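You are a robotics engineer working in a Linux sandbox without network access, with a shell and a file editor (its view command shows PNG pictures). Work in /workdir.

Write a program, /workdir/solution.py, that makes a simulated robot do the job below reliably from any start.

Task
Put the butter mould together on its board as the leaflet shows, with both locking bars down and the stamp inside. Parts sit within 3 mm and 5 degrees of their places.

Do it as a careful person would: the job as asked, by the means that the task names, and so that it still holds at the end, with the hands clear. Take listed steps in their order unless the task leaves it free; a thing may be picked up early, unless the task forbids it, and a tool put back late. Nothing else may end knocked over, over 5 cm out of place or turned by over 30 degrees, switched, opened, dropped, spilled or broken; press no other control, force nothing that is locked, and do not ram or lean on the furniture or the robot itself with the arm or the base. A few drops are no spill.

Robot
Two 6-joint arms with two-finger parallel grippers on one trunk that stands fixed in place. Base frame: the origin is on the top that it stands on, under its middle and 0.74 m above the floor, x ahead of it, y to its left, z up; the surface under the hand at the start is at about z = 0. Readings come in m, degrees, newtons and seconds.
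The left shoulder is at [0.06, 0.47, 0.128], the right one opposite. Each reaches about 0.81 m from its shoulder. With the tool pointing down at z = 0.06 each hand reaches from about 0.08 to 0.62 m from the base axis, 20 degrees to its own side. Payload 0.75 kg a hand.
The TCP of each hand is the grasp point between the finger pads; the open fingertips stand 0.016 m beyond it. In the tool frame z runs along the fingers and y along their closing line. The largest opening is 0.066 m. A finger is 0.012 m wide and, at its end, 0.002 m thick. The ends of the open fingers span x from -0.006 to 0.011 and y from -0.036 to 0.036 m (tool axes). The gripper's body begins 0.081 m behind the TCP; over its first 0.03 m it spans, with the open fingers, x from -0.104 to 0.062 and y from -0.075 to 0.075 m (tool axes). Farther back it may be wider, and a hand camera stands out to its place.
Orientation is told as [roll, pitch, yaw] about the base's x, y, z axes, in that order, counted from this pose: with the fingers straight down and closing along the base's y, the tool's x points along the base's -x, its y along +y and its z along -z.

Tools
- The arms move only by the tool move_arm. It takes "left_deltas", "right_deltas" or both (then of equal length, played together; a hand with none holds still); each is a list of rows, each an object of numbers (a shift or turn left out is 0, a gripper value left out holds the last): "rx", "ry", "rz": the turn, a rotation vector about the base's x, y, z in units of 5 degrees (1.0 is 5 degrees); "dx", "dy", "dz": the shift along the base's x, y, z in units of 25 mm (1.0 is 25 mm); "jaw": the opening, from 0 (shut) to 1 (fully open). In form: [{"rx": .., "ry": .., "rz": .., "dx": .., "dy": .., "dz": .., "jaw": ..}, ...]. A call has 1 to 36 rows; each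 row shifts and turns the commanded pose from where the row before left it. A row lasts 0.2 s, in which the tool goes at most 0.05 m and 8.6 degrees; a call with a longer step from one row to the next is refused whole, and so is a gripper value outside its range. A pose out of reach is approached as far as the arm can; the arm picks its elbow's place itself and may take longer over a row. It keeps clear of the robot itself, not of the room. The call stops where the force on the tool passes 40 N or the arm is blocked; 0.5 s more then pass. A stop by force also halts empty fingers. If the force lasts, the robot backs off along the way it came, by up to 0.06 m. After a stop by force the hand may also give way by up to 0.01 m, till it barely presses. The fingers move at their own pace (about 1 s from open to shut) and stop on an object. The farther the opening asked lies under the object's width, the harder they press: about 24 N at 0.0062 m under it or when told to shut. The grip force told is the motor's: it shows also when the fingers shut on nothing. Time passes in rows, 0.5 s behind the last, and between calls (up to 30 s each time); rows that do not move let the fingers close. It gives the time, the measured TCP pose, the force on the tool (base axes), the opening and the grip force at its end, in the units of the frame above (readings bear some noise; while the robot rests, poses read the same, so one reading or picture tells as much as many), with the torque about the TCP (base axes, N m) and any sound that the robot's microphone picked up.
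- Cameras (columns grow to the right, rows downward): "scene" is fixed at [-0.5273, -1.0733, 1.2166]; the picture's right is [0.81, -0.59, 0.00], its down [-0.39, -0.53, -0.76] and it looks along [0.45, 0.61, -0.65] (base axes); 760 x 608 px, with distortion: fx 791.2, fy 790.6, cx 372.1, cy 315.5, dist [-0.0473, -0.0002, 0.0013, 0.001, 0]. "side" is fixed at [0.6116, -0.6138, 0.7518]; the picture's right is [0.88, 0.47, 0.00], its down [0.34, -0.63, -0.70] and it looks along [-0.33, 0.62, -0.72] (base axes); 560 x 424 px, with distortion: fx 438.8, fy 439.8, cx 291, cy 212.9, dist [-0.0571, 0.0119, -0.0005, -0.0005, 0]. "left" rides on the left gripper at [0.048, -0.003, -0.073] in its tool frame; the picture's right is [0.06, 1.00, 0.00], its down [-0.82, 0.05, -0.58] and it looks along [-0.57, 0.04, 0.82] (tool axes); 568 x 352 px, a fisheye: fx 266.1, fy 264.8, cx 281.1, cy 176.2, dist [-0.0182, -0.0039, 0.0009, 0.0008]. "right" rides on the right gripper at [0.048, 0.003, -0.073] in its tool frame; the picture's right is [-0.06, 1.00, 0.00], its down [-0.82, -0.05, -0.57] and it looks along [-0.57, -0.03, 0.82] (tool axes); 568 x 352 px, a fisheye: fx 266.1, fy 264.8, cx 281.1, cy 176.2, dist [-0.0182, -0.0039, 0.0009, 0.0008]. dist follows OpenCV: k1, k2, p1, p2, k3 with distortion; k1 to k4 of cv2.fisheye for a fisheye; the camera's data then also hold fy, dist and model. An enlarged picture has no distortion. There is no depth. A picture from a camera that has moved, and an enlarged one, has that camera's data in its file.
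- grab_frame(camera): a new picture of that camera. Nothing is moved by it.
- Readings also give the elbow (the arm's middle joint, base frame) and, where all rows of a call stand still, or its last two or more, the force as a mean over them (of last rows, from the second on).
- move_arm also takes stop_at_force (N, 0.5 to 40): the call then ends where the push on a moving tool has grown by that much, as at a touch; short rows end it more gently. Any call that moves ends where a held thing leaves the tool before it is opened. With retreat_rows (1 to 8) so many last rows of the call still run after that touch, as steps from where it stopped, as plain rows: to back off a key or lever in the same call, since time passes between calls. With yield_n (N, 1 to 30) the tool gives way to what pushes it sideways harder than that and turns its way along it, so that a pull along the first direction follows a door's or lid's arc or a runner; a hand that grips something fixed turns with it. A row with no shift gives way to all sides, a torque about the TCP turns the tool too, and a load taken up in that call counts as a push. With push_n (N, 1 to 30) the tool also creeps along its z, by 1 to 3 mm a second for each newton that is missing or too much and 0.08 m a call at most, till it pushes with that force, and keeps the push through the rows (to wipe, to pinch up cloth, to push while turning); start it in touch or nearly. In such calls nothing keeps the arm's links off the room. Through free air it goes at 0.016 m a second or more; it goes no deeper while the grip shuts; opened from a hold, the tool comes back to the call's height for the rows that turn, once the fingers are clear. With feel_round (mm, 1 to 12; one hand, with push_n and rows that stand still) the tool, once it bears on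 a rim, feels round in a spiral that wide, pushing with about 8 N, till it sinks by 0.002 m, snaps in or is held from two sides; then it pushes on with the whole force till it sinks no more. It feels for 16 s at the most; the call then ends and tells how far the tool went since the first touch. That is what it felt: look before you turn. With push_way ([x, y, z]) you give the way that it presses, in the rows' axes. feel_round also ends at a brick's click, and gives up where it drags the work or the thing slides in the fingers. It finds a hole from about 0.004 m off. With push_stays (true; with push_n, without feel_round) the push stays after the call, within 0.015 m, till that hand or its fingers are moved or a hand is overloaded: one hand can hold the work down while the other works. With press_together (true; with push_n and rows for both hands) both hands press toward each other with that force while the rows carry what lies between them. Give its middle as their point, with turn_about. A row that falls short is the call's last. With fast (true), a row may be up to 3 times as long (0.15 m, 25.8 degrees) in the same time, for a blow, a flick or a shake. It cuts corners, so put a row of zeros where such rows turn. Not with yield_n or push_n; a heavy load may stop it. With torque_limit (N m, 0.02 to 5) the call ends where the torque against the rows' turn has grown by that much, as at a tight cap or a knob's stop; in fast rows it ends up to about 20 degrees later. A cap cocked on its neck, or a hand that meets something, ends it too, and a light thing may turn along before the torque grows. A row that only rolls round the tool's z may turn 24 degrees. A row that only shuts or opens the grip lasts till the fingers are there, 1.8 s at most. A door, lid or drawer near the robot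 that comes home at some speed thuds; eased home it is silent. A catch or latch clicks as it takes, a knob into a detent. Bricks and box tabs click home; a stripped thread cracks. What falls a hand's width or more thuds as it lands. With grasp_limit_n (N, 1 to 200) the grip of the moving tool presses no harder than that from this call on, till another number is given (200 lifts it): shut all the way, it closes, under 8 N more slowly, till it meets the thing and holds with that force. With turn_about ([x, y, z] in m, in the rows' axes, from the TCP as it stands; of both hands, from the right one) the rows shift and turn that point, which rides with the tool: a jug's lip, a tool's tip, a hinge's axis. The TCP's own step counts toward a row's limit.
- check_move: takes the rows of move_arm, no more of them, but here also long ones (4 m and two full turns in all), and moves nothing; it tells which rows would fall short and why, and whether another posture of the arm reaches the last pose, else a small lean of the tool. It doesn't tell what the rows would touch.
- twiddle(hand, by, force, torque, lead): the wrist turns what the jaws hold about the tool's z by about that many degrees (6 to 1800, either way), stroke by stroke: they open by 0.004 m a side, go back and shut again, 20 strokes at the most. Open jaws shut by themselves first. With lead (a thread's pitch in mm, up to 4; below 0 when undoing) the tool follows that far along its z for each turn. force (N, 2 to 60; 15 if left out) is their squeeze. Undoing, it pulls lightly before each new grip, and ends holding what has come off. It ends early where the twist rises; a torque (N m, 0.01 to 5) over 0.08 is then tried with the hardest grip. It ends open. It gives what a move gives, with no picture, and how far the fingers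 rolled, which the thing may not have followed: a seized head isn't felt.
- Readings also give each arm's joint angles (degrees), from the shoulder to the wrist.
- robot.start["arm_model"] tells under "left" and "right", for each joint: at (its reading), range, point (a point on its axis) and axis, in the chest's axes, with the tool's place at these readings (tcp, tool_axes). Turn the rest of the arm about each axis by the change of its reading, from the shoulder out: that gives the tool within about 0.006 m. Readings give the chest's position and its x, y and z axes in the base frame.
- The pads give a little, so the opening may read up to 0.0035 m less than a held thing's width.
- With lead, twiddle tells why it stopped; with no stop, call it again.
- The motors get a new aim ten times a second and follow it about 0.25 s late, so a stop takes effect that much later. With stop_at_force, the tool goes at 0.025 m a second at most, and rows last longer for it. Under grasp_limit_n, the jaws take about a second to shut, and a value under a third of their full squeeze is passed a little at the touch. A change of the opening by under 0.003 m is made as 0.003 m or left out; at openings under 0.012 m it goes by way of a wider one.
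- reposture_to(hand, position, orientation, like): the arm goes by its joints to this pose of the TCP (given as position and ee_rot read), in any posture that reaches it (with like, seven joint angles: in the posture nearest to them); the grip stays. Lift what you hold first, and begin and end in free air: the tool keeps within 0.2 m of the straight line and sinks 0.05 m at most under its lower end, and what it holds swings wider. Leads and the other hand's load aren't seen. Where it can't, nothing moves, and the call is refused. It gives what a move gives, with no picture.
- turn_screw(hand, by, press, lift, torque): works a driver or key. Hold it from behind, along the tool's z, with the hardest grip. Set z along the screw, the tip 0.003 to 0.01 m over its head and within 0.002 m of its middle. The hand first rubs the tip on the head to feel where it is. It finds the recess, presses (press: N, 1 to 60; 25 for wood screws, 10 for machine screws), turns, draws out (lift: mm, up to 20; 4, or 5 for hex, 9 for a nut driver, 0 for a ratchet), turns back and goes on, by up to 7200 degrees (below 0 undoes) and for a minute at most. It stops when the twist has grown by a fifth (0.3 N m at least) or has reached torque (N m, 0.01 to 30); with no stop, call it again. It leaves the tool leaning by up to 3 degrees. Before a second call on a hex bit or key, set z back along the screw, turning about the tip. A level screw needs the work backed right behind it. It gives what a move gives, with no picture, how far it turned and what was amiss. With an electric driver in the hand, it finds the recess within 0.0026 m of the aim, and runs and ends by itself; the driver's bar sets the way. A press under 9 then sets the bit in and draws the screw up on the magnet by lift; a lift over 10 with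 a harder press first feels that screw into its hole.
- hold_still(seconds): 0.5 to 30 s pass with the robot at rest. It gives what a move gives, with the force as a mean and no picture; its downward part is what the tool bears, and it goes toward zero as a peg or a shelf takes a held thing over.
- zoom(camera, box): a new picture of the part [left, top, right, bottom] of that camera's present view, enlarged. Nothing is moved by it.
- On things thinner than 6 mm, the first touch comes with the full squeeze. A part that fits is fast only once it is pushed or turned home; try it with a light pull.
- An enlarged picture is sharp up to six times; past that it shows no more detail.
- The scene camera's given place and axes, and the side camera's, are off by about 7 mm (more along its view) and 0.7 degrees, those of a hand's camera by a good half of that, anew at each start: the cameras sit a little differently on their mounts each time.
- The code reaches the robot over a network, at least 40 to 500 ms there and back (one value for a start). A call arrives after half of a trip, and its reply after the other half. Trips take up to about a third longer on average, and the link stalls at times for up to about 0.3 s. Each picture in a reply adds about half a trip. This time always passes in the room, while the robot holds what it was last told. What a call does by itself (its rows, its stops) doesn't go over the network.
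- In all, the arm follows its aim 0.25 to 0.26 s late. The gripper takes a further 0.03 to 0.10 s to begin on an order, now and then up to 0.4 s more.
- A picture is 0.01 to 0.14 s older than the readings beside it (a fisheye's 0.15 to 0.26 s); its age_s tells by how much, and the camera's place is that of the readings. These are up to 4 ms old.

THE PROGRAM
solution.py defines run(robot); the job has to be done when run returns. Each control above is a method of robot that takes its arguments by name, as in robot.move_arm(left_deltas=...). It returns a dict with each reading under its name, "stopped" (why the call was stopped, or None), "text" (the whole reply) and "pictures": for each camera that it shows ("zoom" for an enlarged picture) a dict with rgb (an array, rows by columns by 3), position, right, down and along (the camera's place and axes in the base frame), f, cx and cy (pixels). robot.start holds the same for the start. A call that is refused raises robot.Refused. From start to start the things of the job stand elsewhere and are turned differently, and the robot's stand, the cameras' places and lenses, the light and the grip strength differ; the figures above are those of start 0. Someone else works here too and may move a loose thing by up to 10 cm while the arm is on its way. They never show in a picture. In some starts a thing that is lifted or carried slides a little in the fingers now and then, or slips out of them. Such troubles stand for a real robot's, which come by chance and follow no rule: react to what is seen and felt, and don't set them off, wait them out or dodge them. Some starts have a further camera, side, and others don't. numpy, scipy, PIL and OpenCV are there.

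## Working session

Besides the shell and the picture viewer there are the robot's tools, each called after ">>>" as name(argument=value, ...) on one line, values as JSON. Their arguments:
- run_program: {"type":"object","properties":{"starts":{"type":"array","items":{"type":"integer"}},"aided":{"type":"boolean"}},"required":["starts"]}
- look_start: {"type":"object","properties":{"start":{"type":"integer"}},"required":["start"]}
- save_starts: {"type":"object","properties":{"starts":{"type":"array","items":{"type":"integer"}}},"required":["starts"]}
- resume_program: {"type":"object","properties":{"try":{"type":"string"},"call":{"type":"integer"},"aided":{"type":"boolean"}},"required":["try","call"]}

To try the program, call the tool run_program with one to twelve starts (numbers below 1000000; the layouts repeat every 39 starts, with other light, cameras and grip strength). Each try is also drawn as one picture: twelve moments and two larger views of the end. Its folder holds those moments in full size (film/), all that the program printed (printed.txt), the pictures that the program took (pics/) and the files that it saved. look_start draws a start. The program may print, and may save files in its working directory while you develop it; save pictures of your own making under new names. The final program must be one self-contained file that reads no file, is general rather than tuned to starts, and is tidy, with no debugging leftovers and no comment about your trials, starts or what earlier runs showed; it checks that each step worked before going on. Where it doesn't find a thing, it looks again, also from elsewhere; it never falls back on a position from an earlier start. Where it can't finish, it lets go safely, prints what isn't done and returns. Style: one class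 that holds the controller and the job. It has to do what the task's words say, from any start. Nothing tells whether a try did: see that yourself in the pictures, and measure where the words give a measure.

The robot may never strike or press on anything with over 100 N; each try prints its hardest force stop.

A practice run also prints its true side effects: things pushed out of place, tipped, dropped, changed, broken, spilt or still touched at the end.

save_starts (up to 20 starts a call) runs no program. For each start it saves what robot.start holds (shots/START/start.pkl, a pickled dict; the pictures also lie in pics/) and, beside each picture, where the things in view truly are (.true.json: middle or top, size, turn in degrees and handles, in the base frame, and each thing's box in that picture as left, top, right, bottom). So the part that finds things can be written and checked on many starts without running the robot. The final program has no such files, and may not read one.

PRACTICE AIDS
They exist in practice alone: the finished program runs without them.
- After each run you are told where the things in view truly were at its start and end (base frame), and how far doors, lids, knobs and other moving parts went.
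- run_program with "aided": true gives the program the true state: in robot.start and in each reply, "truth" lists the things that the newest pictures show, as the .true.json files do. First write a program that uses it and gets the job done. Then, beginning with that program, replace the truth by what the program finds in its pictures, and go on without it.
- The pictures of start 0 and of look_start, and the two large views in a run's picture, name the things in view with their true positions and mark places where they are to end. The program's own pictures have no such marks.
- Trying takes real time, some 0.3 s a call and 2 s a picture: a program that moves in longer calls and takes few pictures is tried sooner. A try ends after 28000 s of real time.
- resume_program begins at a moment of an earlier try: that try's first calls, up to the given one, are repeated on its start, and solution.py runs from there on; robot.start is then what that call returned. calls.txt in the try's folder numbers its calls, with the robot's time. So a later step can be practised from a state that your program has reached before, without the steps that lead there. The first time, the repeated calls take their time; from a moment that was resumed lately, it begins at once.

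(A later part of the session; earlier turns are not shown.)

```bash
cd /workdir; for d in runs/011* runs/012*; do echo $d; grep -vE "  look|   step" $d/out.txt | cut -c1-170; done
```

```text
runs/011_start1
   1    2 mount left [ 49.5  -3.2 -75.7]
   2    3 mount right [ 44.7   8.3 -77.3]
   8   15 PLAN side left tilt 0 [ 0.  0. 41.] from [0.396 0.342] to [ 0.22  -0.012  0.014] 
  46   83 WORK side True calls 16
  49   87 RELEASE [ -0.32   0.91   0.33 |  0.51  -0.26  -0.16] [-2.7  4.   9.4] board [205.1 -46.8]
  54   95 PLAN side left tilt 8 [ 0.  0. 41.] from [0.099 0.241] to [ 0.19  -0.082  0.014] 
  95  159 WORK side True calls 22
  98  163 RELEASE [  0.60  -0.28  -0.14 |  0.76  -0.14  -0.00] [-1.8  3.4  8.8] board [204.4 -46.5]
 103  170 PLAN end right tilt 0 [ 0.  0. 38.] from [ 0.058 -0.24 ] to [ 0.256 -0.068  0.022] 
 147  246 WORK end True calls 24
 150  250 RELEASE [ -0.35   0.87   0.01 | -0.09  -0.08  -0.07] [-1.4 -0.5 11.3] board [203.8 -46.1]
 155  257 PLAN end right tilt 0 [ 0.  0. 38.] from [ 0.192 -0.214] to [ 0.152 -0.025  0.022] 
 194  325 WORK end True calls 22
 197  330 RELEASE [ -1.20  -0.68   0.21 |  0.11   0.27   0.09] [-0.4 -2.9  7.1] board [203.8 -46. ]
 202  337 PLAN bar right tilt 0 [ 0.  0. 25.] from [ 0.356 -0.271] to [ 0.281 -0.079  0.056] 
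 240  404 WORK bar True calls 20
 243  409 RELEASE [  1.05  -0.36  -0.32 |  0.31  -0.56  -0.07] [-1.2 -0.8 10.2] board [203.8 -45.7]
 248  417 PLAN bar right tilt 0 [ 0.  0. 25.] from [ 0.258 -0.373] to [ 0.127 -0.013  0.056] 
 286  491 WORK bar True calls 21
 289  496 RELEASE [ -0.98  -0.39  -0.62 | -0.43   0.74   0.29] [-1.5 -3.2 11. ] board [203.5 -45.7]
 294  506 PLAN stamp left tilt 8 [ 0.  0. 73.] from [0.392 0.195] to [ 0.204 -0.046  0.022] 
 338  596 WORK stamp True calls 25
 341  602 RELEASE [ -1.37   0.24  -0.16 | -0.76   0.32  -0.49] [-0.2  0.3  9.7] board [203.4 -46.5]
 346  611 Traceback (most recent call last):
  File "solution.py", line 978, in run
    d.job()
    ~~~~~^^
  File "solution.py", line 970, in job
    self.move_part(kind)
    ~~~~~~~~~~~~~~^^^^^^
  File "solution.py", line 887, in move_part
    self.confirm(arm, part, (NEAR, WIDE))
    ~~~~~~~~~~~~^^^^^^^^^^^^^^^^^^^^^^^^^
  File "solution.py", line 760, in confirm
    raise LookupError(f"the {part.kind} is not where it was")
LookupError: the stamp is not where it was

 346  611 END sim 385.100 robot wall 596.970
runs/011_start14
   1    2 mount left [ 48.7  -0.2 -78.9]
   2    3 mount right [ 46.7   3.7 -73.9]
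   8   17 PLAN side left tilt 0 [ 0.  0. 41.] from [0.305 0.172] to [0.194 0.043 0.014] 
  36   68 WORK side True calls 11
  39   72 RELEASE [  0.39   0.61  -0.07 |  0.05   0.20  -0.04] [-1.1  3.8  9.5] board [195.    4.5]
  44   79 PLAN side left tilt 0 [ 0.  0. 41.] from [0.279 0.355] to [ 0.196 -0.034  0.014] 
  91  156 WORK side True calls 29
  94  160 RELEASE [ -1.22  -0.15   0.11 | -0.09  -0.27   0.09] [-0.8  1.8 12.1] board [189.8   3.1]
  99  168 PLAN end right tilt 0 [ 0.  0. 38.] from [ 0.129 -0.205] to [0.133 0.002 0.022] 
 145  247 WORK end True calls 24
 148  251 RELEASE [ -0.25  -0.26  -0.29 |  0.09   0.56  -0.35] [ 0.7 -0.9 11.6] board [188.6   2.8]
 153  258 PLAN end right tilt 0 [ 0.  0. 38.] from [ 0.135 -0.159] to [0.245 0.004 0.022] 
 199  334 WORK end True calls 27
 202  339 RELEASE [  0.14  -0.13  -0.31 | -0.28  -0.44  -0.23] [-0.5 -0.3 12. ] board [188.7   2.5]
 207  346 PLAN bar right tilt 0 [ 0.  0. 25.] from [ 0.414 -0.219] to [0.272 0.004 0.056] 
 211  355 Traceback (most recent call last):
  File "solution.py", line 978, in run
    d.job()
    ~~~~~^^
  File "solution.py", line 970, in job
    self.move_part(kind)
    ~~~~~~~~~~~~~~^^^^^^
  File "solution.py", line 882, in move_part
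    self.pick(arm, part, grip)
    ~~~~~~~~~^^^^^^^^^^^^^^^^^
  File "solution.py", line 767, in pick
    self.confirm(arm, part, (NEAR,))
    ~~~~~~~~~~~~^^^^^^^^^^^^^^^^^^^^
  File "solution.py", line 760, in confirm
    raise LookupError(f"the {part.kind} is not where it was")
LookupError: the bar is not where it was

 211  355 END sim 235.200 robot wall 346.740
runs/012*grep: runs/012*/out.txt: No such file or directory
```

```bash
cd /workdir; ls; wc -l src/*.py; cat build.py; cat src/a_head.py src/b_init.py
```

```text
build.py
dbg.py
fit31.pkl
harness.py
lay.py
lay0.png
lay1.png
lib.py
m.png
m0.png
m1.png
m2.png
meas.py
mont.py
pics
runs
shots
solution.py
src
start0
t1.py
t2.py
t3.py
t4.py
t5.py
t6.py
t7.py
t8.py
t9.py
vis.py
vs.py
  146 src/a_head.py
   21 src/b_init.py
  247 src/c_vision.py
  220 src/d_motion.py
   80 src/dev.py
   46 src/dev_exp1.py
   66 src/dev_exp2.py
   13 src/dev_exp3.py
   43 src/e_look.py
   77 src/g_job.py
  134 src/h_act.py
 1093 total
import sys,glob,os
os.chdir('/workdir/src')
core=''.join(open(f).read() for f in sorted(glob.glob('[a-h]_*.py')))
a=sys.argv[1:]
if a and a[0]=='final':
    out=core+'\ndef run(robot):\n    MouldBuilder(robot).job()\n'
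else:
    exp=[x for x in a if x.endswith('.py')]
    out=core+open('dev.py').read().replace('#EXP',open(exp[0]).read() if exp else '')+'CHEAT=%s\n'%('cheat' in a)+''.join(x+'\n' for x in a if '=' in x)
compile(out,'solution.py','exec')
open('/workdir/'+('lib.py' if 'lib' in a else 'solution.py'),'w').write(out)
"""Puts the butter mould together: sides, ends, locking bars and stamp, in the leaflet's order.

The parts are found and followed by fitting their edges to the pictures. The same fit tells where
each hand truly is, so the arms' readings only have to bridge the short way between two looks.
A pose is a 4 x 4 matrix. A part's origin is the middle of its bottom, x its length, y its thickness.
"""
import itertools
from types import SimpleNamespace

import cv2
import numpy as np
from scipy.spatial.transform import Rotation

MM = 0.001
DEG = np.pi / 180
DOWN = np.diag([-1.0, 1.0, -1.0, 1.0])

# Size (length, thickness, height) and cut-outs (x, y and z ranges) of the parts, in mm.
SHAPES = {
    "board": ((250, 130, 22), [((-105.6, 105.6), (s * 29.4, s * 46.6), (14, 22)) for s in (-1, 1)]),
    "side": ((210, 16, 60), [cut for s in (-1, 1) for cut in (
        ((s * 49.4, s * 62.6), (3, 8), (0, 60)), ((s * 74.4, s * 91.6), (-8, 8), (52, 60)))]),
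    "end": ((69, 12, 52), []),
    "bar": ((128, 16, 28), [((s * 29.4, s * 46.6), (-8, 8), (0, 10)) for s in (-1, 1)]),
    "stamp": ((97, 58, 14), []),
}
STAMP_HANDLE = [(13, 14, 20), (9, 20, 62), (16, 62, 84)]  # radius, from and to, in mm
BEVEL = 0.8 * MM
# Places on the board, in the leaflet's order: x, y, z in mm and the turn in degrees.
PLACES = {
    "side": [(0, -38, 14, 0), (0, 38, 14, 180)],
    "end": [(-56, 0, 22, 90), (56, 0, 22, 90)],
    "bar": [(-83, 0, 56, 90), (83, 0, 56, 90)],
    "stamp": [(0, 0, 22, 0)],
}
# Height of the grip on the part, its width there, and how far the part slides into its place, in mm.
GRIP_HEIGHT = {"side": 41, "end": 38, "bar": 25, "stamp": 73}
GRIP_WIDTH = {"side": 16, "end": 12, "bar": 16, "stamp": 32}
DEPTH = {"side": 8, "end": 52, "bar": 18, "stamp": 52}
# The way into a place: height and shift toward the leading end in mm, and tilt in degrees. One end
# enters first with room to spare and is then brought up to its wall, which lines up the other end.
ENTRIES = {
    "side": [(14, -1.8, 2.2), (9.5, -1.8, 2.2), (7, 1.0, 2.2), (4, 1.0, 1.8), (0, 0, 0)],
    "end": [(58.5, -1.4, 7), (53.5, -1.4, 7), (50, 1.3, 7), (45, 1.3, 7), (36, 0, 0), (0, 0, 0)],
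    "bar": [(17, 1.0, 6), (15, 1.0, 6), (12, -1.0, 6), (9.5, 0.8, 5), (7.5, 0.8, 5), (4.5, -0.8, 4), (0, 0, 0)],
    "stamp": [(58, -1.2, 7), (53, -1.2, 7), (50.5, 1.0, 7), (45, 1.0, 6), (36, 0, 0), (0, 0, 0)],
}
# Sideways shifts, in mm, by which a part that rests on a rim feels for the opening.
SEARCH = (0, 0, 0, 0.9, 0.9, -0.9, -0.9, 1.7, 1.7, -1.7, -1.7)

LEAFLET_LEAN = 30 * DEG

FULL_OPENING = 66 * MM
UPPER_ARM, FOREARM, HAND = 0.306, 0.300, 0.200
# How far, either way, a joint's command can move before friction lets the joint follow.
PLAY = np.array([0.18, 0.5, 0.25, 0.1, 0.05, 0.35]) * DEG
STIFFNESS = 1.4 / MM  # N for each m by which the command lies beyond a touch
# Boxes (low and high corner, in mm) round the hand's body, in the tool frame.
HAND_BOXES = [((-30, -75, -111), (30, 75, -78)), ((-125, -25, -150), (-30, 25, -85)), ((30, -25, -105), (72, 25, -60)),
              ((-14, -45, -78), (20, 45, -38)), ((-30, -35, -230), (30, 35, -111))]
FINGER_POINTS = np.array([(x, s * y, z) for x in (-6, 8) for s in (-1, 1) for y, z in ((15, 16), (28, -12))]) * MM
# Outline of a finger: x, the distance outward from its pad, and z, in mm.
FINGER_OUTLINE = [(10.8, 16.6, -15), (6, 1.1, 16), (6, 0, 16), (-4, 0, 16), (-9.5, 0, -35)]
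# Parts of a hand camera's picture to enlarge, as shares of its width and height.
WIDE, NEAR = (0, 0, 1, 1), (0.176, 0, 0.824, 0.5)


def pose(xyz=(0, 0, 0), turn=(0, 0, 0)):
    T = np.eye(4)
    T[:3, :3] = Rotation.from_rotvec(turn).as_matrix()
    T[:3, 3] = xyz
    return T


def upright(x, y, z, yaw):
    return pose((x, y, z), (0, 0, yaw))


def yaw_of(T):
    return np.arctan2(T[1, 0], T[0, 0])


def inv(T):
    out = np.eye(4)
    out[:3, :3] = T[:3, :3].T
    out[:3, 3] = -T[:3, :3].T @ T[:3, 3]
    return out


def carry(T, points):
    return points @ T[:3, :3].T + T[:3, 3]


def gap(A, B):
    """Shift and turn from pose A to pose B, in the axes of A."""
    D = inv(A) @ B
    return np.r_[D[:3, 3], Rotation.from_matrix(D[:3, :3]).as_rotvec()]


def twist(A, B):
    """Shift and turn from pose A to pose B, in the base's axes."""
    return np.r_[B[:3, 3] - A[:3, 3], Rotation.from_matrix(B[:3, :3] @ A[:3, :3].T).as_rotvec()]


def twisted(T, move):
    out = pose(turn=move[3:]) @ T
    out[:3, 3] = T[:3, 3] + move[:3]
    return out


def raised(T, height):
    return pose((0, 0, height)) @ T


def spread(shift, turn):
    """Six numbers in m and radians from shifts in mm and turns in degrees."""
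    return np.r_[np.broadcast_to(shift, 3) * MM, np.broadcast_to(turn, 3) * DEG]


def unit(v):
    return v / (np.linalg.norm(v, axis=-1, keepdims=True) + 1e-12)


def lattice(*axes):
    return np.stack(np.meshgrid(*axes, indexing="ij"), -1).reshape(-1, len(axes))


def box_points(low, high, step):
    return lattice(*[np.linspace(a, b, int(np.ceil((b - a) / step)) + 1) for a, b in zip(low, high)])


def sample(image, uv, outside=0.0):
    """The picture's values at the pixels uv, of any shape."""
    flat = uv.reshape(-1, 2).astype(np.float32)
    padded = np.resize(flat, (len(flat) // 1024 + 1, 1024, 2))
    values = cv2.remap(image, padded, None, cv2.INTER_LINEAR, borderValue=outside)
    return values.reshape((-1,) + image.shape[2:])[:len(flat)].reshape(uv.shape[:-1] + image.shape[2:])


def camera_pose(picture):
    u, _, vt = np.linalg.svd(np.array([picture["right"], picture["down"], picture["along"]]).T)
    T = pose(picture["position"])
    T[:3, :3] = u @ vt
    return T


class MouldBuilder:
    def __init__(self, robot):
        self.robot = robot
        self.models = {kind: self.build_model(kind) for kind in SHAPES}
        self.hand_points = np.vstack([box_points(low, high, 30) for low, high in HAND_BOXES]) * MM
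        self.parts, self.board, self.leaflet = [], None, None
        pictures = robot.start["pictures"]
        self.fixed = [SimpleNamespace(name=name, T=camera_pose(pictures[name]), first=pictures[name], doubt=spread(8, 0.8))
                      for name in ("scene", "side") if name in pictures]
        self.arms = [self.new_arm(name) for name in ("left", "right")]
        self.take_readings(robot.start)

    def new_arm(self, name):
        start = self.robot.start
        read = self.read_pose(start, name)
        shoulder = np.add(start["chest position"], start["arm_model"][name]["point"][1])
        eye = SimpleNamespace(name=name, T=None, first=start["pictures"][name])
        return SimpleNamespace(name=name, shoulder=shoulder, read=read, aim=read, eye=eye, held=None, grip=None,
                               mount=inv(read) @ camera_pose(eye.first), bias=np.zeros(12), slack=np.zeros(6),
                               last_look=None)
```

```bash
cd /workdir; cat src/c_vision.py src/e_look.py
```

```text
    # ---- Models and pictures ----

    @staticmethod
    def build_model(kind):
        """A part as solid boxes, and points along its edges with the two faces that meet there."""
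        size, cuts = SHAPES[kind]
        low, high = np.array([-size[0] / 2, -size[1] / 2, 0]), np.array([size[0] / 2, size[1] / 2, size[2]])
        cuts = [np.sort(cut, axis=1) for cut in cuts]
        grid = [np.unique([low[a], high[a]] + [v for cut in cuts for v in cut[a]]) for a in range(3)]
        middles = np.stack(np.meshgrid(*[(g[1:] + g[:-1]) / 2 for g in grid], indexing="ij"), -1)
        solid = np.ones(middles.shape[:3], bool)
        for cut in cuts:
            solid &= ~((middles > cut[:, 0]) & (middles < cut[:, 1])).all(-1)
        boxes = [[[g[i + k] for g, i in zip(grid, cell)] for k in (0, 1)] for cell in np.argwhere(solid)]
        rows, axes = [], np.eye(3)
        for a, b, c in ((0, 1, 2), (1, 2, 0), (2, 0, 1)):
            cells = np.pad(solid, 1).transpose(a, b, c)
            for j, k in itertools.product(range(len(grid[b])), range(len(grid[c]))):
                at = 0
                for around, stretch in itertools.groupby(tuple(q.ravel()) for q in cells[1:-1, j:j + 2, k:k + 2]):
                    start, at = at, at + len(list(stretch))
                    if sum(around) not in (1, 3):
                        continue
                    convex = sum(around) == 1
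                    signs = (np.array(divmod(around.index(convex), 2)) * 2 - 1) * (-1 if convex else 1)
                    first, last = grid[a][start] + 1.5, grid[a][at] - 1.5
                    edge = rows[-1][-1] + 1 if rows else 0
                    for t in np.linspace(first, last, max(3, int((last - first) / 3))):
                        point = axes[a] * t + axes[b] * grid[b][j] + axes[c] * grid[c][k]
                        rows.append(np.r_[point * MM, axes[a], axes[b] * signs[0], axes[c] * signs[1], convex, edge])
        hull = [(low, high)]
        if kind == "stamp":
            handle = [((-r, -r, z0), (r, r, z1)) for r, z0, z1 in STAMP_HANDLE]
            boxes, hull = boxes + handle, hull + handle
        rows = np.array(rows)
        return SimpleNamespace(
            size=np.array(size) * MM, boxes=np.array(boxes) * MM, hull=np.array(hull) * MM,
            body=np.vstack([box_points(*box, 20) for box in hull]) * MM, point=rows[:, :3], along=rows[:, 3:6],
            face1=rows[:, 6:9], face2=rows[:, 9:12], convex=rows[:, 12] > 0, edge=rows[:, 13].astype(int))

    @staticmethod
    def make_view(picture, eye):
        """Sorts a picture's pixels into wood, table, paper and robot."""
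        rgb = picture["rgb"].astype(np.float32)
        r, g, b = cv2.split(cv2.GaussianBlur(rgb, (0, 0), 0.7))
        tones = cv2.merge([(r + g + b) / 3, 1.5 * (r - g)])
        r, g, b = cv2.split(cv2.GaussianBlur(rgb, (0, 0), 1.0))
        red, blue = (r - g) / (r + g + 6), (g - b) / (g + b + 6)
        wood = (red > 0.03) & (red + blue > 0.13)
        table = (red < -0.06) & (blue > 0)
        dark = (~wood & ~table & (g < 100) | (g < 40) & (np.abs(red) < 0.08)).astype(np.uint8)
        robot = cv2.dilate(cv2.morphologyEx(dark, cv2.MORPH_OPEN, np.ones((5, 5))), np.ones((7, 7))) > 0
        return SimpleNamespace(eye=eye, f=picture["f"], centre=np.array([picture["cx"], picture["cy"]]), rgb=rgb,
                               size=np.array(rgb.shape[1::-1]), tones=tones, wood=wood, table=table, robot=robot,
                               paper=~wood & ~table & (g > 100))

    def snap(self, eye, shares):
        """An enlarged picture of a part of the camera's view, given in shares of its width and height."""
        box = np.clip(shares, 0, 1) * np.tile(eye.first["rgb"].shape[1::-1], 2)
        reply = self.robot.zoom(camera=eye.name, box=[int(round(v)) for v in box])
        return self.make_view(reply["pictures"]["zoom"], eye)

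    def snap_around(self, eye, centre, radius):
        """A fixed camera's picture of a ball round the centre, or None where that is out of its view."""
        first, local = eye.first, carry(inv(eye.T), np.asarray(centre))
        size = np.array(first["rgb"].shape[1::-1])
        middle = (local[:2] / local[2] * first["f"] + [first["cx"], first["cy"]]) / size
        if local[2] < 0.1 or np.abs(middle - 0.5).max() > 0.5:
            return None
        half = np.clip(radius / local[2] * first["f"] / size[0], 1 / 12, 1 / 2)
        middle = np.clip(middle, half, 1 - half)
        return self.snap(eye, np.r_[middle - half, middle + half])

    @staticmethod
    def project(view, points):
        local = carry(inv(view.eye.T), points)
        return local[..., :2] / np.maximum(local[..., 2:], 1e-3) * view.f + view.centre, local

    # ---- Fitting the models to the pictures ----

    def ray_hits(self, origin, points, parts):
        """Where the rays from origin through the points first enter a part; 1 is at the point."""
        first = np.full(len(points), np.inf)
        for part in parts:
            back, boxes = inv(part.T), self.models[part.kind].boxes
            start = carry(back, origin)
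            step = 1 / (carry(back, points) - start + 1e-12)
            a, b = (boxes[:, 0].min(0) - start) * step, (boxes[:, 1].max(0) - start) * step
            near = np.flatnonzero(np.minimum(a, b).max(1) < np.maximum(a, b).min(1))
            if len(near):
                a, b = (boxes[:, 0, None] - start) * step[near], (boxes[:, 1, None] - start) * step[near]
                enter, leave = np.minimum(a, b).max(2), np.maximum(a, b).min(2)
                first[near] = np.minimum(first[near], np.where((enter < leave) & (enter > 0), enter, np.inf).min(0))
        return first

    def visible_edges(self, view, part, parts):
        """The part's edge points that this view shows. Free ones are on its outline, with no part behind."""
        model, R, origin = self.models[part.kind], part.T[:3, :3], view.eye.T[:3, 3]
        point = carry(part.T, model.point)
        uv, local = self.project(view, point)
        sight = unit(origin - point)
        n1, n2 = model.face1 @ R.T, model.face2 @ R.T
        facing = np.sort([(n1 * sight).sum(1), (n2 * sight).sum(1)], axis=0).T
        keep = np.where(model.convex, facing[:, 1], facing[:, 0]) > 0
        keep = np.flatnonzero(keep & (local[:, 2] > 0.02) & (uv > 6).all(1) & (uv < view.size - 7).all(1))
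        keep = keep[~view.robot[uv[keep, 1].astype(int), uv[keep, 0].astype(int)]]
        point, sight, n1, n2, facing, local, convex = (
            x[keep] for x in (point, sight, n1, n2, facing, local, model.convex))
        reach = np.linalg.norm(local, axis=1)
        across = np.cross(model.along[keep] @ R.T, sight)
        seen = np.linalg.norm(across, axis=1) > 0.25
        across = unit(across) * np.where(((n1 + n2) * across).sum(1) < 0, -1, 1)[:, None]
        outline = convex & (facing[:, 0] <= 0)
        beside = point + across * (outline * 2.5 * reach / view.f)[:, None]
        hit, hit_beside = np.split(self.ray_hits(origin, np.r_[point + (n1 + n2) * 0.1 * MM, beside], parts), 2)
        seen &= (hit > 1 - 0.3 * MM / reach) & (hit_beside > 1 - 1.5 * MM / reach)
        point += BEVEL * convex[:, None] * (np.where(outline[:, None], across, unit(n1 + n2)) - n1 - n2)
        return SimpleNamespace(
            view=view, part=part, point=carry(inv(part.T), point[seen]), edge=model.edge[keep][seen],
            normal=unit((across @ view.eye.T[:3, :3])[seen, :2]), scale=view.f / local[seen, 2],
            outline=outline[seen], free=(outline & np.isinf(hit_beside))[seen])

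    def match_edges(self, e, span):
        """Looks across each edge point for the step in the picture, as far as span pixels."""
        e.uv = self.project(e.view, carry(e.part.T, e.point))[0]
        steps = np.arange(-np.ceil(span) - 2, np.ceil(span) + 2.01, 0.5)
        line = e.uv[:, None] + steps[:, None] * e.normal[:, None]
        tangent = e.normal[:, None, ::-1] * [1, -1]
        profile = sum(cv2.remap(e.view.tones, (line + k * tangent).astype(np.float32), None, cv2.INTER_LINEAR,
                                borderMode=cv2.BORDER_REPLICATE) for k in (-1.5, 0, 1.5)) / 3
        slope = (profile[:, 3:] + profile[:, 2:-1] - profile[:, 1:-2] - profile[:, :-3]) / 2
        strength = np.where(e.free[:, None], np.maximum(-slope[..., 1], 0), np.linalg.norm(slope, axis=2))
        middle, at = strength[:, 1:-1], (steps[4:-1] + steps[1:-4]) / 2
        peak = (middle >= strength[:, :-2]) & (middle > strength[:, 2:]) & (middle > 2)
        best = (peak * np.minimum(middle, 25) * np.exp(-(at / span) ** 2)).argmax(1)
        rows = np.arange(len(best))
        before, e.strength, after = (strength[rows, best + k] for k in range(3))
        e.miss = at[best] + 0.25 * (before - after) / np.minimum(before - 2 * e.strength + after, -1e-6)
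        e.found = peak[rows, best] & (np.abs(e.miss) <= span)
        e.target = e.uv + e.normal * e.miss[:, None]
        return e

    def edges_of(self, views, parts):
        everything = list(parts) + [part for part in self.parts if all(part is not other for other in parts)]
        edges = [self.visible_edges(view, part, everything) for view in views for part in parts]
        return [e for e in edges if len(e.point)]

    def adjust(self, views, parts, ties, spans):
        """Moves cameras and parts till the models' edges lie on the pictures' edges.

        Each tie (body, base, expected, doubt) frees a body and holds it near an expected pose, which
        counts from the base, or from the table where that is None. Gives the matched edges.
        """
        bodies = list({id(tie[0]): tie[0] for tie in ties}.values())
        columns = {id(body): slice(6 * k, 6 * k + 6) for k, body in enumerate(bodies)}
        for index, span in enumerate(spans):
            if index % 2 == 0:
                edges = self.edges_of(views, parts)
            for e in edges:
                self.match_edges(e, span)
            for step in range(3):
                terms = [self.edge_term(e, span, span / (2 + 2 * step)) for e in edges]
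                terms += [self.tie_term(*tie) for tie in ties]
                H, g = np.eye(6 * len(bodies)) * 1e-6, np.zeros(6 * len(bodies))
                for miss, weight, slopes in terms:
                    slopes = [(columns[id(body)], J) for body, J in slopes if id(body) in columns]
                    for rows, J in slopes:
                        g[rows] += J.T @ (weight * miss)
                        for cols, K in slopes:
                            H[rows, cols] += J.T @ (K * weight[:, None])
                for body, move in zip(bodies, -np.linalg.solve(H, g).reshape(-1, 6)):
                    body.T = body.T @ pose(move[:3], move[3:])
        return [self.match_edges(e, 2.5) for e in self.edges_of(views, parts)]

    def edge_term(self, e, span, width):
        view, part = e.view, e.part
        uv, local = self.project(view, carry(part.T, e.point))
        miss = ((uv - e.target) * e.normal).sum(1)
        slope = np.c_[e.normal, -(e.normal * local[:, :2]).sum(1) / local[:, 2]] * (view.f / local[:, 2:])
        own = slope @ view.eye.T[:3, :3].T @ part.T[:3, :3]
        sigma = np.hypot(0.3, 0.12 * MM * e.scale) * np.where(e.outline, 1, 2) + 0.1 * max(span - 3, 0)
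        weight = (e.found & (e.free | (span <= 4))) * np.minimum(e.strength / 8, 1) / sigma ** 2
        weight /= np.sqrt(np.maximum(np.bincount(e.edge)[e.edge], 3))
        weight /= (1 + (miss / np.maximum(1.5 * sigma, width)) ** 2) ** 2
        return miss, weight, [(view.eye, -np.c_[slope, np.cross(local, slope)]), (part, np.c_[own, np.cross(e.point, own)])]

    @staticmethod
    def tie_term(body, base, expected, doubt):
        home = expected if base is None else base.T @ expected
        slopes = [(body, np.kron(np.eye(2), home[:3, :3].T @ body.T[:3, :3]))]
        if base is not None:
            J = np.kron(np.eye(2), -expected[:3, :3].T)
            J[:3, 3:] = -expected[:3, :3].T @ np.cross(np.eye(3), carry(inv(base.T), body.T[:3, 3])).T
            slopes.append((base, J))
        return gap(home, body.T), doubt ** -2.0, slopes

    @staticmethod
    def support(edges, part, view=None):
        """The share of the part's visible outline that the pictures bear out."""
        edges = [e for e in edges if e.part is part and (view is None or e.view is view)]
        good = sum((e.outline & e.found & (np.abs(e.miss) < 1 + 0.2 * MM * e.scale)).sum() for e in edges)
        return good / max(sum(e.outline.sum() for e in edges), 12)

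    def turn_eye(self, view, parts, limit):
        """Turns a camera by up to limit, so that the parts' outlines lie between wood and table."""
        edges = self.edges_of([view], parts)
        if sum(e.free.sum() for e in edges) < 20:
            return
        uv = np.vstack([self.project(view, carry(e.part.T, e.point[e.free]))[0] for e in edges])
        normal = np.vstack([e.normal[e.free] for e in edges])
        step = limit / 7
        margin = max(2.0, step * view.f)
        wood, table = (cv2.GaussianBlur(mask.astype(np.float32), (0, 0), margin / 2) for mask in (view.wood, view.table))
        turns = lattice(np.arange(-7, 8), np.arange(-7, 8), np.arange(-6, 7, 2)) * step
        matrices = Rotation.from_rotvec(turns).as_matrix()

        def seen(image, side):
            rays = np.c_[(uv + side * margin * normal - view.centre) / view.f, np.ones(len(uv))] @ matrices
            return sample(image, rays[..., :2] / rays[..., 2:] * view.f + view.centre)

        score = (seen(wood, -1) * seen(table, 1)).mean(1)
        best = np.argmax(score * (1 - 0.15 * (turns ** 2).sum(1) / limit ** 2))
        if score[best] > 0.2:
            view.eye.T = view.eye.T @ pose(turn=turns[best])

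    def find_mount(self, arm):
        """Finds where the camera truly sits on the hand, from the open fingers in its picture."""
        view = self.snap(arm.eye, NEAR)
        corners = np.array(FINGER_OUTLINE) * MM + [0, arm.opening / 2, 0]
        point = np.vstack([np.linspace(a, b, n + 2)[1:-1] for a, b, n in zip(corners, corners[1:], (30, 0, 10, 30))])
        along = np.repeat(np.diff(corners, axis=0), (30, 0, 10, 30), axis=0)
        point, along = np.r_[point, point * [1, -1, 1]], np.r_[along, -along * [1, -1, 1]]
        brightness = np.log(view.rgb.mean(2) + 20)
        shift = np.zeros(3)
        for step, count in ((2.0, 8), (0.7, 4), (0.25, 4), (0.1, 3)):
            margin = 1 + 2 * step
            image = cv2.GaussianBlur(brightness, (0, 0), margin / 2)
            shifts = shift + lattice(*[np.arange(-count, count + 1) * step * MM] * 3)
            local = (point - arm.mount[:3, 3] - shifts[:, None]) @ arm.mount[:3, :3]
            uv = local[..., :2] / local[..., 2:] * view.f + view.centre
            normal = unit(np.cross(local, along @ arm.mount[:3, :3])[..., :2])
            inside, outside = (sample(image, uv + side * margin * normal, np.nan) for side in (-1, 1))
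            contrast = np.nan_to_num(np.tanh(2 * (outside - inside)))
            shift = shifts[contrast.sum(1).argmax()]
        arm.mount = pose(shift) @ arm.mount
        self.update(arm)

    # ---- Looking ----

    def place_pose(self, kind, index):
        x, y, z, turn = PLACES[kind][index]
        return upright(x * MM, y * MM, z * MM, turn * DEG)

    def tie(self, part):
        """What is known of a part's pose before a look: it is held, set in the mould, or stands on the table."""
        for arm in self.arms:
            if arm.held is part:
                slide = gap(np.eye(4), arm.grip @ inv(arm.square_grip))
                expected = pose(slide[:3] * [1, 0, 1], slide[3:] * [0, 1, 0]) @ arm.square_grip
                doubt = spread(2, 2) if part.kind == "stamp" else spread((2, 0.4, 2), (0.4, 2, 0.5))
                return part, arm.eye, inv(arm.mount) @ expected, doubt
        if part.seat is not None:
            return part, self.board, part.seat, spread((0.6, 0.6, 0.2), (0.6, 0.1, 0.4))
        return part, None, upright(*part.T[:2, 3], 0, yaw_of(part.T)), spread((1, 1, 0.05), (0.05, 0.05, 0.7))

    def look(self, arm, centre, zooms=(NEAR,), fixed=False):
        """Fits the hand's camera, and the parts near the centre, to new pictures. Gives the matched edges."""
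        views = [self.snap(arm.eye, shares) for shares in zooms]
        doubt = spread(8, 3)
        if arm.last_look is not None:
            way = twist(arm.last_look, arm.read)
            way = min(np.linalg.norm(way[:3]) + 0.1 * np.linalg.norm(way[3:]), 0.4)
            doubt = spread(0.5 + 10 * way, 0.15 + 2.5 * way)
        parts = [part for part in self.parts if np.hypot(*(part.T[:2, 3] - centre[:2])) < 0.25
                 or part is arm.held or part is self.board]
        ties = [(arm.eye, None, arm.eye.T, doubt)] + [self.tie(part) for part in parts]
        if doubt[3] > 0.5 * DEG:
            self.turn_eye(views[0], [part for part in parts if part is not arm.held], 3 * doubt[3])
            if arm.held:
                arm.held.T = arm.eye.T @ inv(arm.mount) @ arm.grip
        edges = self.adjust(views, parts, ties, (14, 10, 7, 5, 3, 2) if doubt[3] > 0.5 * DEG else (7, 5, 3, 2))
        if fixed:
            others = [view for view in (self.snap_around(eye, centre, 0.16) for eye in self.fixed) if view]
            ties += [(view.eye, None, view.eye.T, view.eye.doubt) for view in others]
            edges = self.adjust(views + others, parts, ties, (8, 5, 4, 3, 2, 2))
        if arm.held:
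            arm.grip = arm.mount @ inv(arm.eye.T) @ arm.held.T
        self.learn_bias(arm, arm.eye.T @ inv(arm.mount))
        return edges
```

```bash
cd /workdir; cat src/d_motion.py
```

```text
    # ---- The arms ----

    @staticmethod
    def read_pose(reply, name):
        T = pose(reply[name + "_position"])
        T[:3, :3] = Rotation.from_euler("xyz", reply[name + "_ee_rot"], degrees=True).as_matrix()
        return T @ DOWN

    def take_readings(self, reply):
        for arm in self.arms:
            arm.read = self.read_pose(reply, arm.name)
            arm.opening = reply[arm.name + "_grip_width"]
            arm.force = np.array(reply[arm.name + "_wrist_force"])
            self.update(arm)

    def update(self, arm):
        """Works out from the reading where the tool, its camera and the held part truly are."""
        arm.tool = twisted(arm.read, self.bias_slopes(arm, arm.read) @ arm.bias)
        arm.eye.T = arm.tool @ arm.mount
        if arm.held:
            arm.held.T = arm.tool @ arm.grip

    @staticmethod
    def linkage(arm, T):
        """The arm's posture, elbow up, with the tool at the pose T."""
        wrist = T[:3, 3] - HAND * T[:3, 2]
        out = wrist - arm.shoulder
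        span, radial, up = np.linalg.norm(out), unit(out * [1, 1, 0]), np.array([0, 0, 1.0])
        rise = np.arcsin(out[2] / span) + np.arccos(min(1, (UPPER_ARM ** 2 + span ** 2 - FOREARM ** 2) / (2 * UPPER_ARM * span)))
        elbow = arm.shoulder + UPPER_ARM * (np.cos(rise) * radial + np.sin(rise) * up)
        forearm, hinge = unit(wrist - elbow), np.array([-radial[1], radial[0], 0])
        pitch = unit(np.cross(forearm, T[:3, 2]))
        return SimpleNamespace(
            span=span, bend=np.arccos(forearm @ T[:3, 2]), roll=np.arctan2(-pitch @ T[:3, 0], pitch @ T[:3, 1]),
            elbow=elbow, wrist=wrist, axes=np.array([up, hinge, hinge, forearm, pitch, T[:3, 2]]),
            pivots=np.array([arm.shoulder, arm.shoulder, elbow, wrist, wrist, wrist]))

    def bias_slopes(self, arm, T):
        """How the tool is displaced by errors of the six joints, of its own set, and of the arm's place."""
        link = self.linkage(arm, T)
        slopes = np.zeros((6, 12))
        slopes[:, :6] = np.c_[np.cross(link.axes, T[:3, 3] - link.pivots), link.axes].T
        slopes[3:, 6:9], slopes[:3, 9:] = T[:3, :3], np.eye(3)
        return slopes

    def learn_bias(self, arm, tool):
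        """Takes in that the tool was seen at this pose."""
        slopes = self.bias_slopes(arm, arm.read)
        weights = np.r_[[0.5 * DEG] * 3, [1 * DEG] * 3, [0.4 * DEG] * 3, [8 * MM] * 3] ** 2
        miss = twist(arm.read, tool) - slopes @ arm.bias
        arm.bias = arm.bias + weights * (slopes.T @ np.linalg.solve(slopes * weights @ slopes.T, miss))
        arm.last_look = arm.read
        self.update(arm)

    def reading_for(self, arm, tool):
        read = tool
        for _ in range(3):
            read = twisted(tool, -self.bias_slopes(arm, read) @ arm.bias)
        return read

    def joint_moves(self, arm, move):
        return np.linalg.solve(self.bias_slopes(arm, arm.read)[:, :6], move)

    def send(self, arm, moves, opening=None):
        """Plays the moves, one row each, and keeps track of the command and of the joints' play."""
        rows = [dict(zip(("dx", "dy", "dz", "rx", "ry", "rz"), map(float, move / spread(25, 5)))) for move in moves]
        if opening is not None:
            rows[0]["jaw"] = float(np.clip(opening / FULL_OPENING, 0, 1))
        before = arm.read
        for at in range(0, len(rows), 36):
            reply = self.robot.move_arm(**{arm.name + "_deltas": rows[at:at + 36]})
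            self.take_readings(reply)
            for move in moves[at:at + 36]:
                arm.aim = twisted(arm.aim, move)
            if reply["stopped"]:
                arm.aim = arm.read
            if arm.held and arm.opening < GRIP_WIDTH[arm.held.kind] * MM - 5 * MM:
                self.lose(arm)
            if reply["stopped"]:
                raise LookupError(reply["stopped"])
        asked = self.joint_moves(arm, moves[-1])
        moved = asked if len(moves) > 1 else self.joint_moves(arm, twist(before, arm.read))
        arm.slack = np.where(np.abs(moved) > 0.15 * DEG, np.sign(moved) * PLAY, np.clip(arm.slack + asked - moved, -PLAY, PLAY))

    def lose(self, arm):
        part, arm.held = arm.held, None
        self.parts = [other for other in self.parts if other is not part]
        raise LookupError(f"the {part.kind} slipped out of the fingers")

    def take_up(self, arm, move):
        """What has to be added to a move to take up the play of the joints that it turns."""
        joints = self.joint_moves(arm, move)
        share = np.clip(np.abs(joints) / (0.08 * DEG) - 0.3, 0, 1)
        return self.bias_slopes(arm, arm.read)[:, :6] @ (share * (np.sign(joints) * PLAY - arm.slack))

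    def nudge(self, arm, move, opening=None):
        self.send(arm, [move + self.take_up(arm, move)], opening)

    def follow(self, arm, tools, opening=None, pace=15 * MM):
        """Leads the tool through the poses, by at most pace in a row."""
        moves, last = [], arm.read
        for tool in tools:
            read = self.reading_for(arm, tool)
            move, last = twist(last, read), read
            count = int(max(np.linalg.norm(move[:3]) / pace, np.linalg.norm(move[3:]) / (8.4 * DEG))) + 1
            moves += [move / count] * count
        self.send(arm, [self.take_up(arm, moves[0])] + moves, opening)

    def set_fingers(self, arm, opening):
        self.send(arm, [np.zeros(6)], opening)

    def settle(self, arm, tool, within, opening=None):
        """Brings the soft arm to a pose nearby, to within the given shifts and turns if it can."""
        self.follow(arm, [tool], opening)
        for _ in range(4):
            miss = twist(arm.tool, tool)
            if (np.abs(miss) < within).all() or np.abs(miss[:3]).max() > 20 * MM or np.abs(miss[3:]).max() > 5 * DEG:
                break
            self.nudge(arm, miss * np.where(np.abs(miss) < within / 2, 0, 0.8))
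        return bool((np.abs(twist(arm.tool, tool)) < 3 * within).all())

    # ---- Keeping clear ----

    def obstacles(self, arm, without=None):
        """Boxes (way into their frame, low corner, high corner) round all that the arm must not touch."""
        boxes = [(inv(part.T), *box) for part in self.parts if part is not without and part is not arm.held
                 for box in self.models[part.kind].hull]
        boxes += [(inv(upright(0, 0, 0, turn)), np.array([-0.044, -0.044, 0]), np.array([0.044, 0.044, 0.085]))
                  for turn in (0, np.pi / 4)]
        boxes.append((inv(pose((0.012, 0, 0.05), (0, -16 * DEG, 0))), np.array([-0.03, -0.025, 0]), np.array([0.03, 0.025, 0.7])))
        for other in self.arms:
            boxes.append((pose(-other.shoulder), np.array([-0.065, -0.065, -0.13]), np.array([0.065, 0.065, 0.05])))
            boxes.append((pose(-other.shoulder), np.array([-0.21, -0.1, -0.13]), np.array([0.1, 0.1, -0.09])))
        if self.leaflet is not None:
            front = self.leaflet @ pose(turn=(0, LEAFLET_LEAN, 0))
            boxes.append((inv(front), np.array([0, -0.215, 0]), np.array([0.06, 0.215, 0.31])))
            boxes.append((inv(self.leaflet), np.array([0.15, -0.215, 0]), np.array([0.2, 0.215, 0.265])))
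        return boxes

    @staticmethod
    def clearance(poses, boxes, points):
        """For each pose, how near the points that it carries come to a box."""
        poses = np.array(poses)
        points = points @ poses[:, :3, :3].transpose(0, 2, 1) + poses[:, None, :3, 3]
        nearest = np.full(len(poses), np.inf)
        for back, low, high in boxes:
            inside = carry(back, points)
            beyond = np.maximum(low - inside, inside - high)
            distance = np.linalg.norm(np.maximum(beyond, 0), axis=2) + np.minimum(beyond.max(2), 0)
            nearest = np.minimum(nearest, distance.min(1))
        return nearest

    def hand_clearance(self, tools, boxes, load=None):
        """For each pose of the tool, how near the hand comes to the table, or it or its load to a box."""
        points = self.hand_points if load is None else np.r_[self.hand_points, load]
        return np.minimum(self.clearance(tools, boxes, points), [carry(tool, self.hand_points)[:, 2].min() for tool in tools])

    @staticmethod
    def crowding(clearance):
        return (np.maximum(25 * MM - clearance, 0) / (12 * MM)) ** 2 + 20 * (clearance < 4 * MM)

    def strain(self, arm, tool):
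        """How awkward a pose is for the arm; infinite where it is out of reach."""
        link = self.linkage(arm, twisted(tool, -self.bias_slopes(arm, tool) @ arm.bias))
        roll = max(abs(link.roll), abs(self.to_polar(arm, tool)[3]))
        if not (0.17 < link.span < 0.596 and 20 * DEG < link.bend < 121 * DEG and roll < 166 * DEG):
            return np.inf
        return (max(link.span - 0.55, 0) / 0.02) ** 2 + (roll / (160 * DEG)) ** 6

    @staticmethod
    def to_polar(arm, tool):
        """Bearing and distance from the shoulder, height, the hand's roll, and its lean in two ways."""
        out = tool[:3, 3] - arm.shoulder
        bearing, level = np.arctan2(out[1], out[0]), tool @ DOWN
        lean_x, lean_y, yaw = Rotation.from_matrix(level[:3, :3]).as_euler("xyz")
        return np.array([bearing, np.hypot(*out[:2]), tool[2, 3], (yaw - bearing + np.pi) % (2 * np.pi) - np.pi, lean_x, lean_y])

    @staticmethod
    def from_polar(arm, polar):
        bearing, distance, height, roll, lean_x, lean_y = polar
        outward = np.array([np.cos(bearing), np.sin(bearing), 0])
        tool = pose(arm.shoulder * [1, 1, 0] + outward * distance + [0, 0, height])
        tool[:3, :3] = Rotation.from_euler("xyz", [lean_x, lean_y, bearing + roll]).as_matrix()
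        tool = tool @ DOWN
        wrist = tool[:3, 3] - HAND * tool[:3, 2] - arm.shoulder
        tool[:3, 3] -= outward * max(0, np.hypot(*wrist[:2]) - np.sqrt(0.596 ** 2 - wrist[2] ** 2))
        return tool

    def route(self, arm, goal):
        """The clearest of some ways to the goal, over the parts and round the leaflet and the mast."""
        load = carry(arm.grip, self.models[arm.held.kind].body) if arm.held else FINGER_POINTS
        height = 0.115 + (GRIP_HEIGHT[arm.held.kind] * MM if arm.held else 0.016)
        start, end = self.to_polar(arm, arm.tool), self.to_polar(arm, goal)
        scale = np.array([0.07, 0.035, 0.03, 8 * DEG, 6 * DEG, 6 * DEG])
        boxes, best = self.obstacles(arm), (np.inf, None)
        detours = [None] + list(itertools.product((0.46, 0.38, 0.29), (0.5, 0, 1), (0, 0.07)))
        for detour in detours:
            first, last = start.copy(), end.copy()
            first[2], last[2] = max(start[2], height), max(end[2], height)
            corners = [start, first, last, end]
            if detour:
                distance, share, extra = detour
                place = [start[0] + share * (end[0] - start[0]), distance, max(first[2], last[2]) + extra]
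                corners[2:2] = np.r_[place, start[3:]], np.r_[place, end[3:]]
            tools = [self.from_polar(arm, polar) for a, b in zip(corners, corners[1:])
                     for polar in np.linspace(a, b, int(np.ceil(np.abs((b - a) / scale).max())) + 1)[1:]] or [goal]
            crowding = self.crowding(self.hand_clearance(tools, boxes, load) - 8 * MM)
            best = min(best, (crowding.sum() + 0.1 * len(tools), tools), key=lambda option: option[0])
            if crowding[2:-2].sum() < 0.5:
                break
        return best[1]

    def travel(self, arm, goal, opening=None):
        self.follow(arm, self.route(arm, goal), opening, pace=45 * MM)

    def park(self, arm):
        goal = self.from_polar(arm, [np.sign(arm.shoulder[1]) * 5 * DEG, 0.26, 0.24, 0, 0, 0])
        if np.linalg.norm(twist(arm.tool, goal)[:3]) > 0.05:
            self.travel(arm, goal)
```

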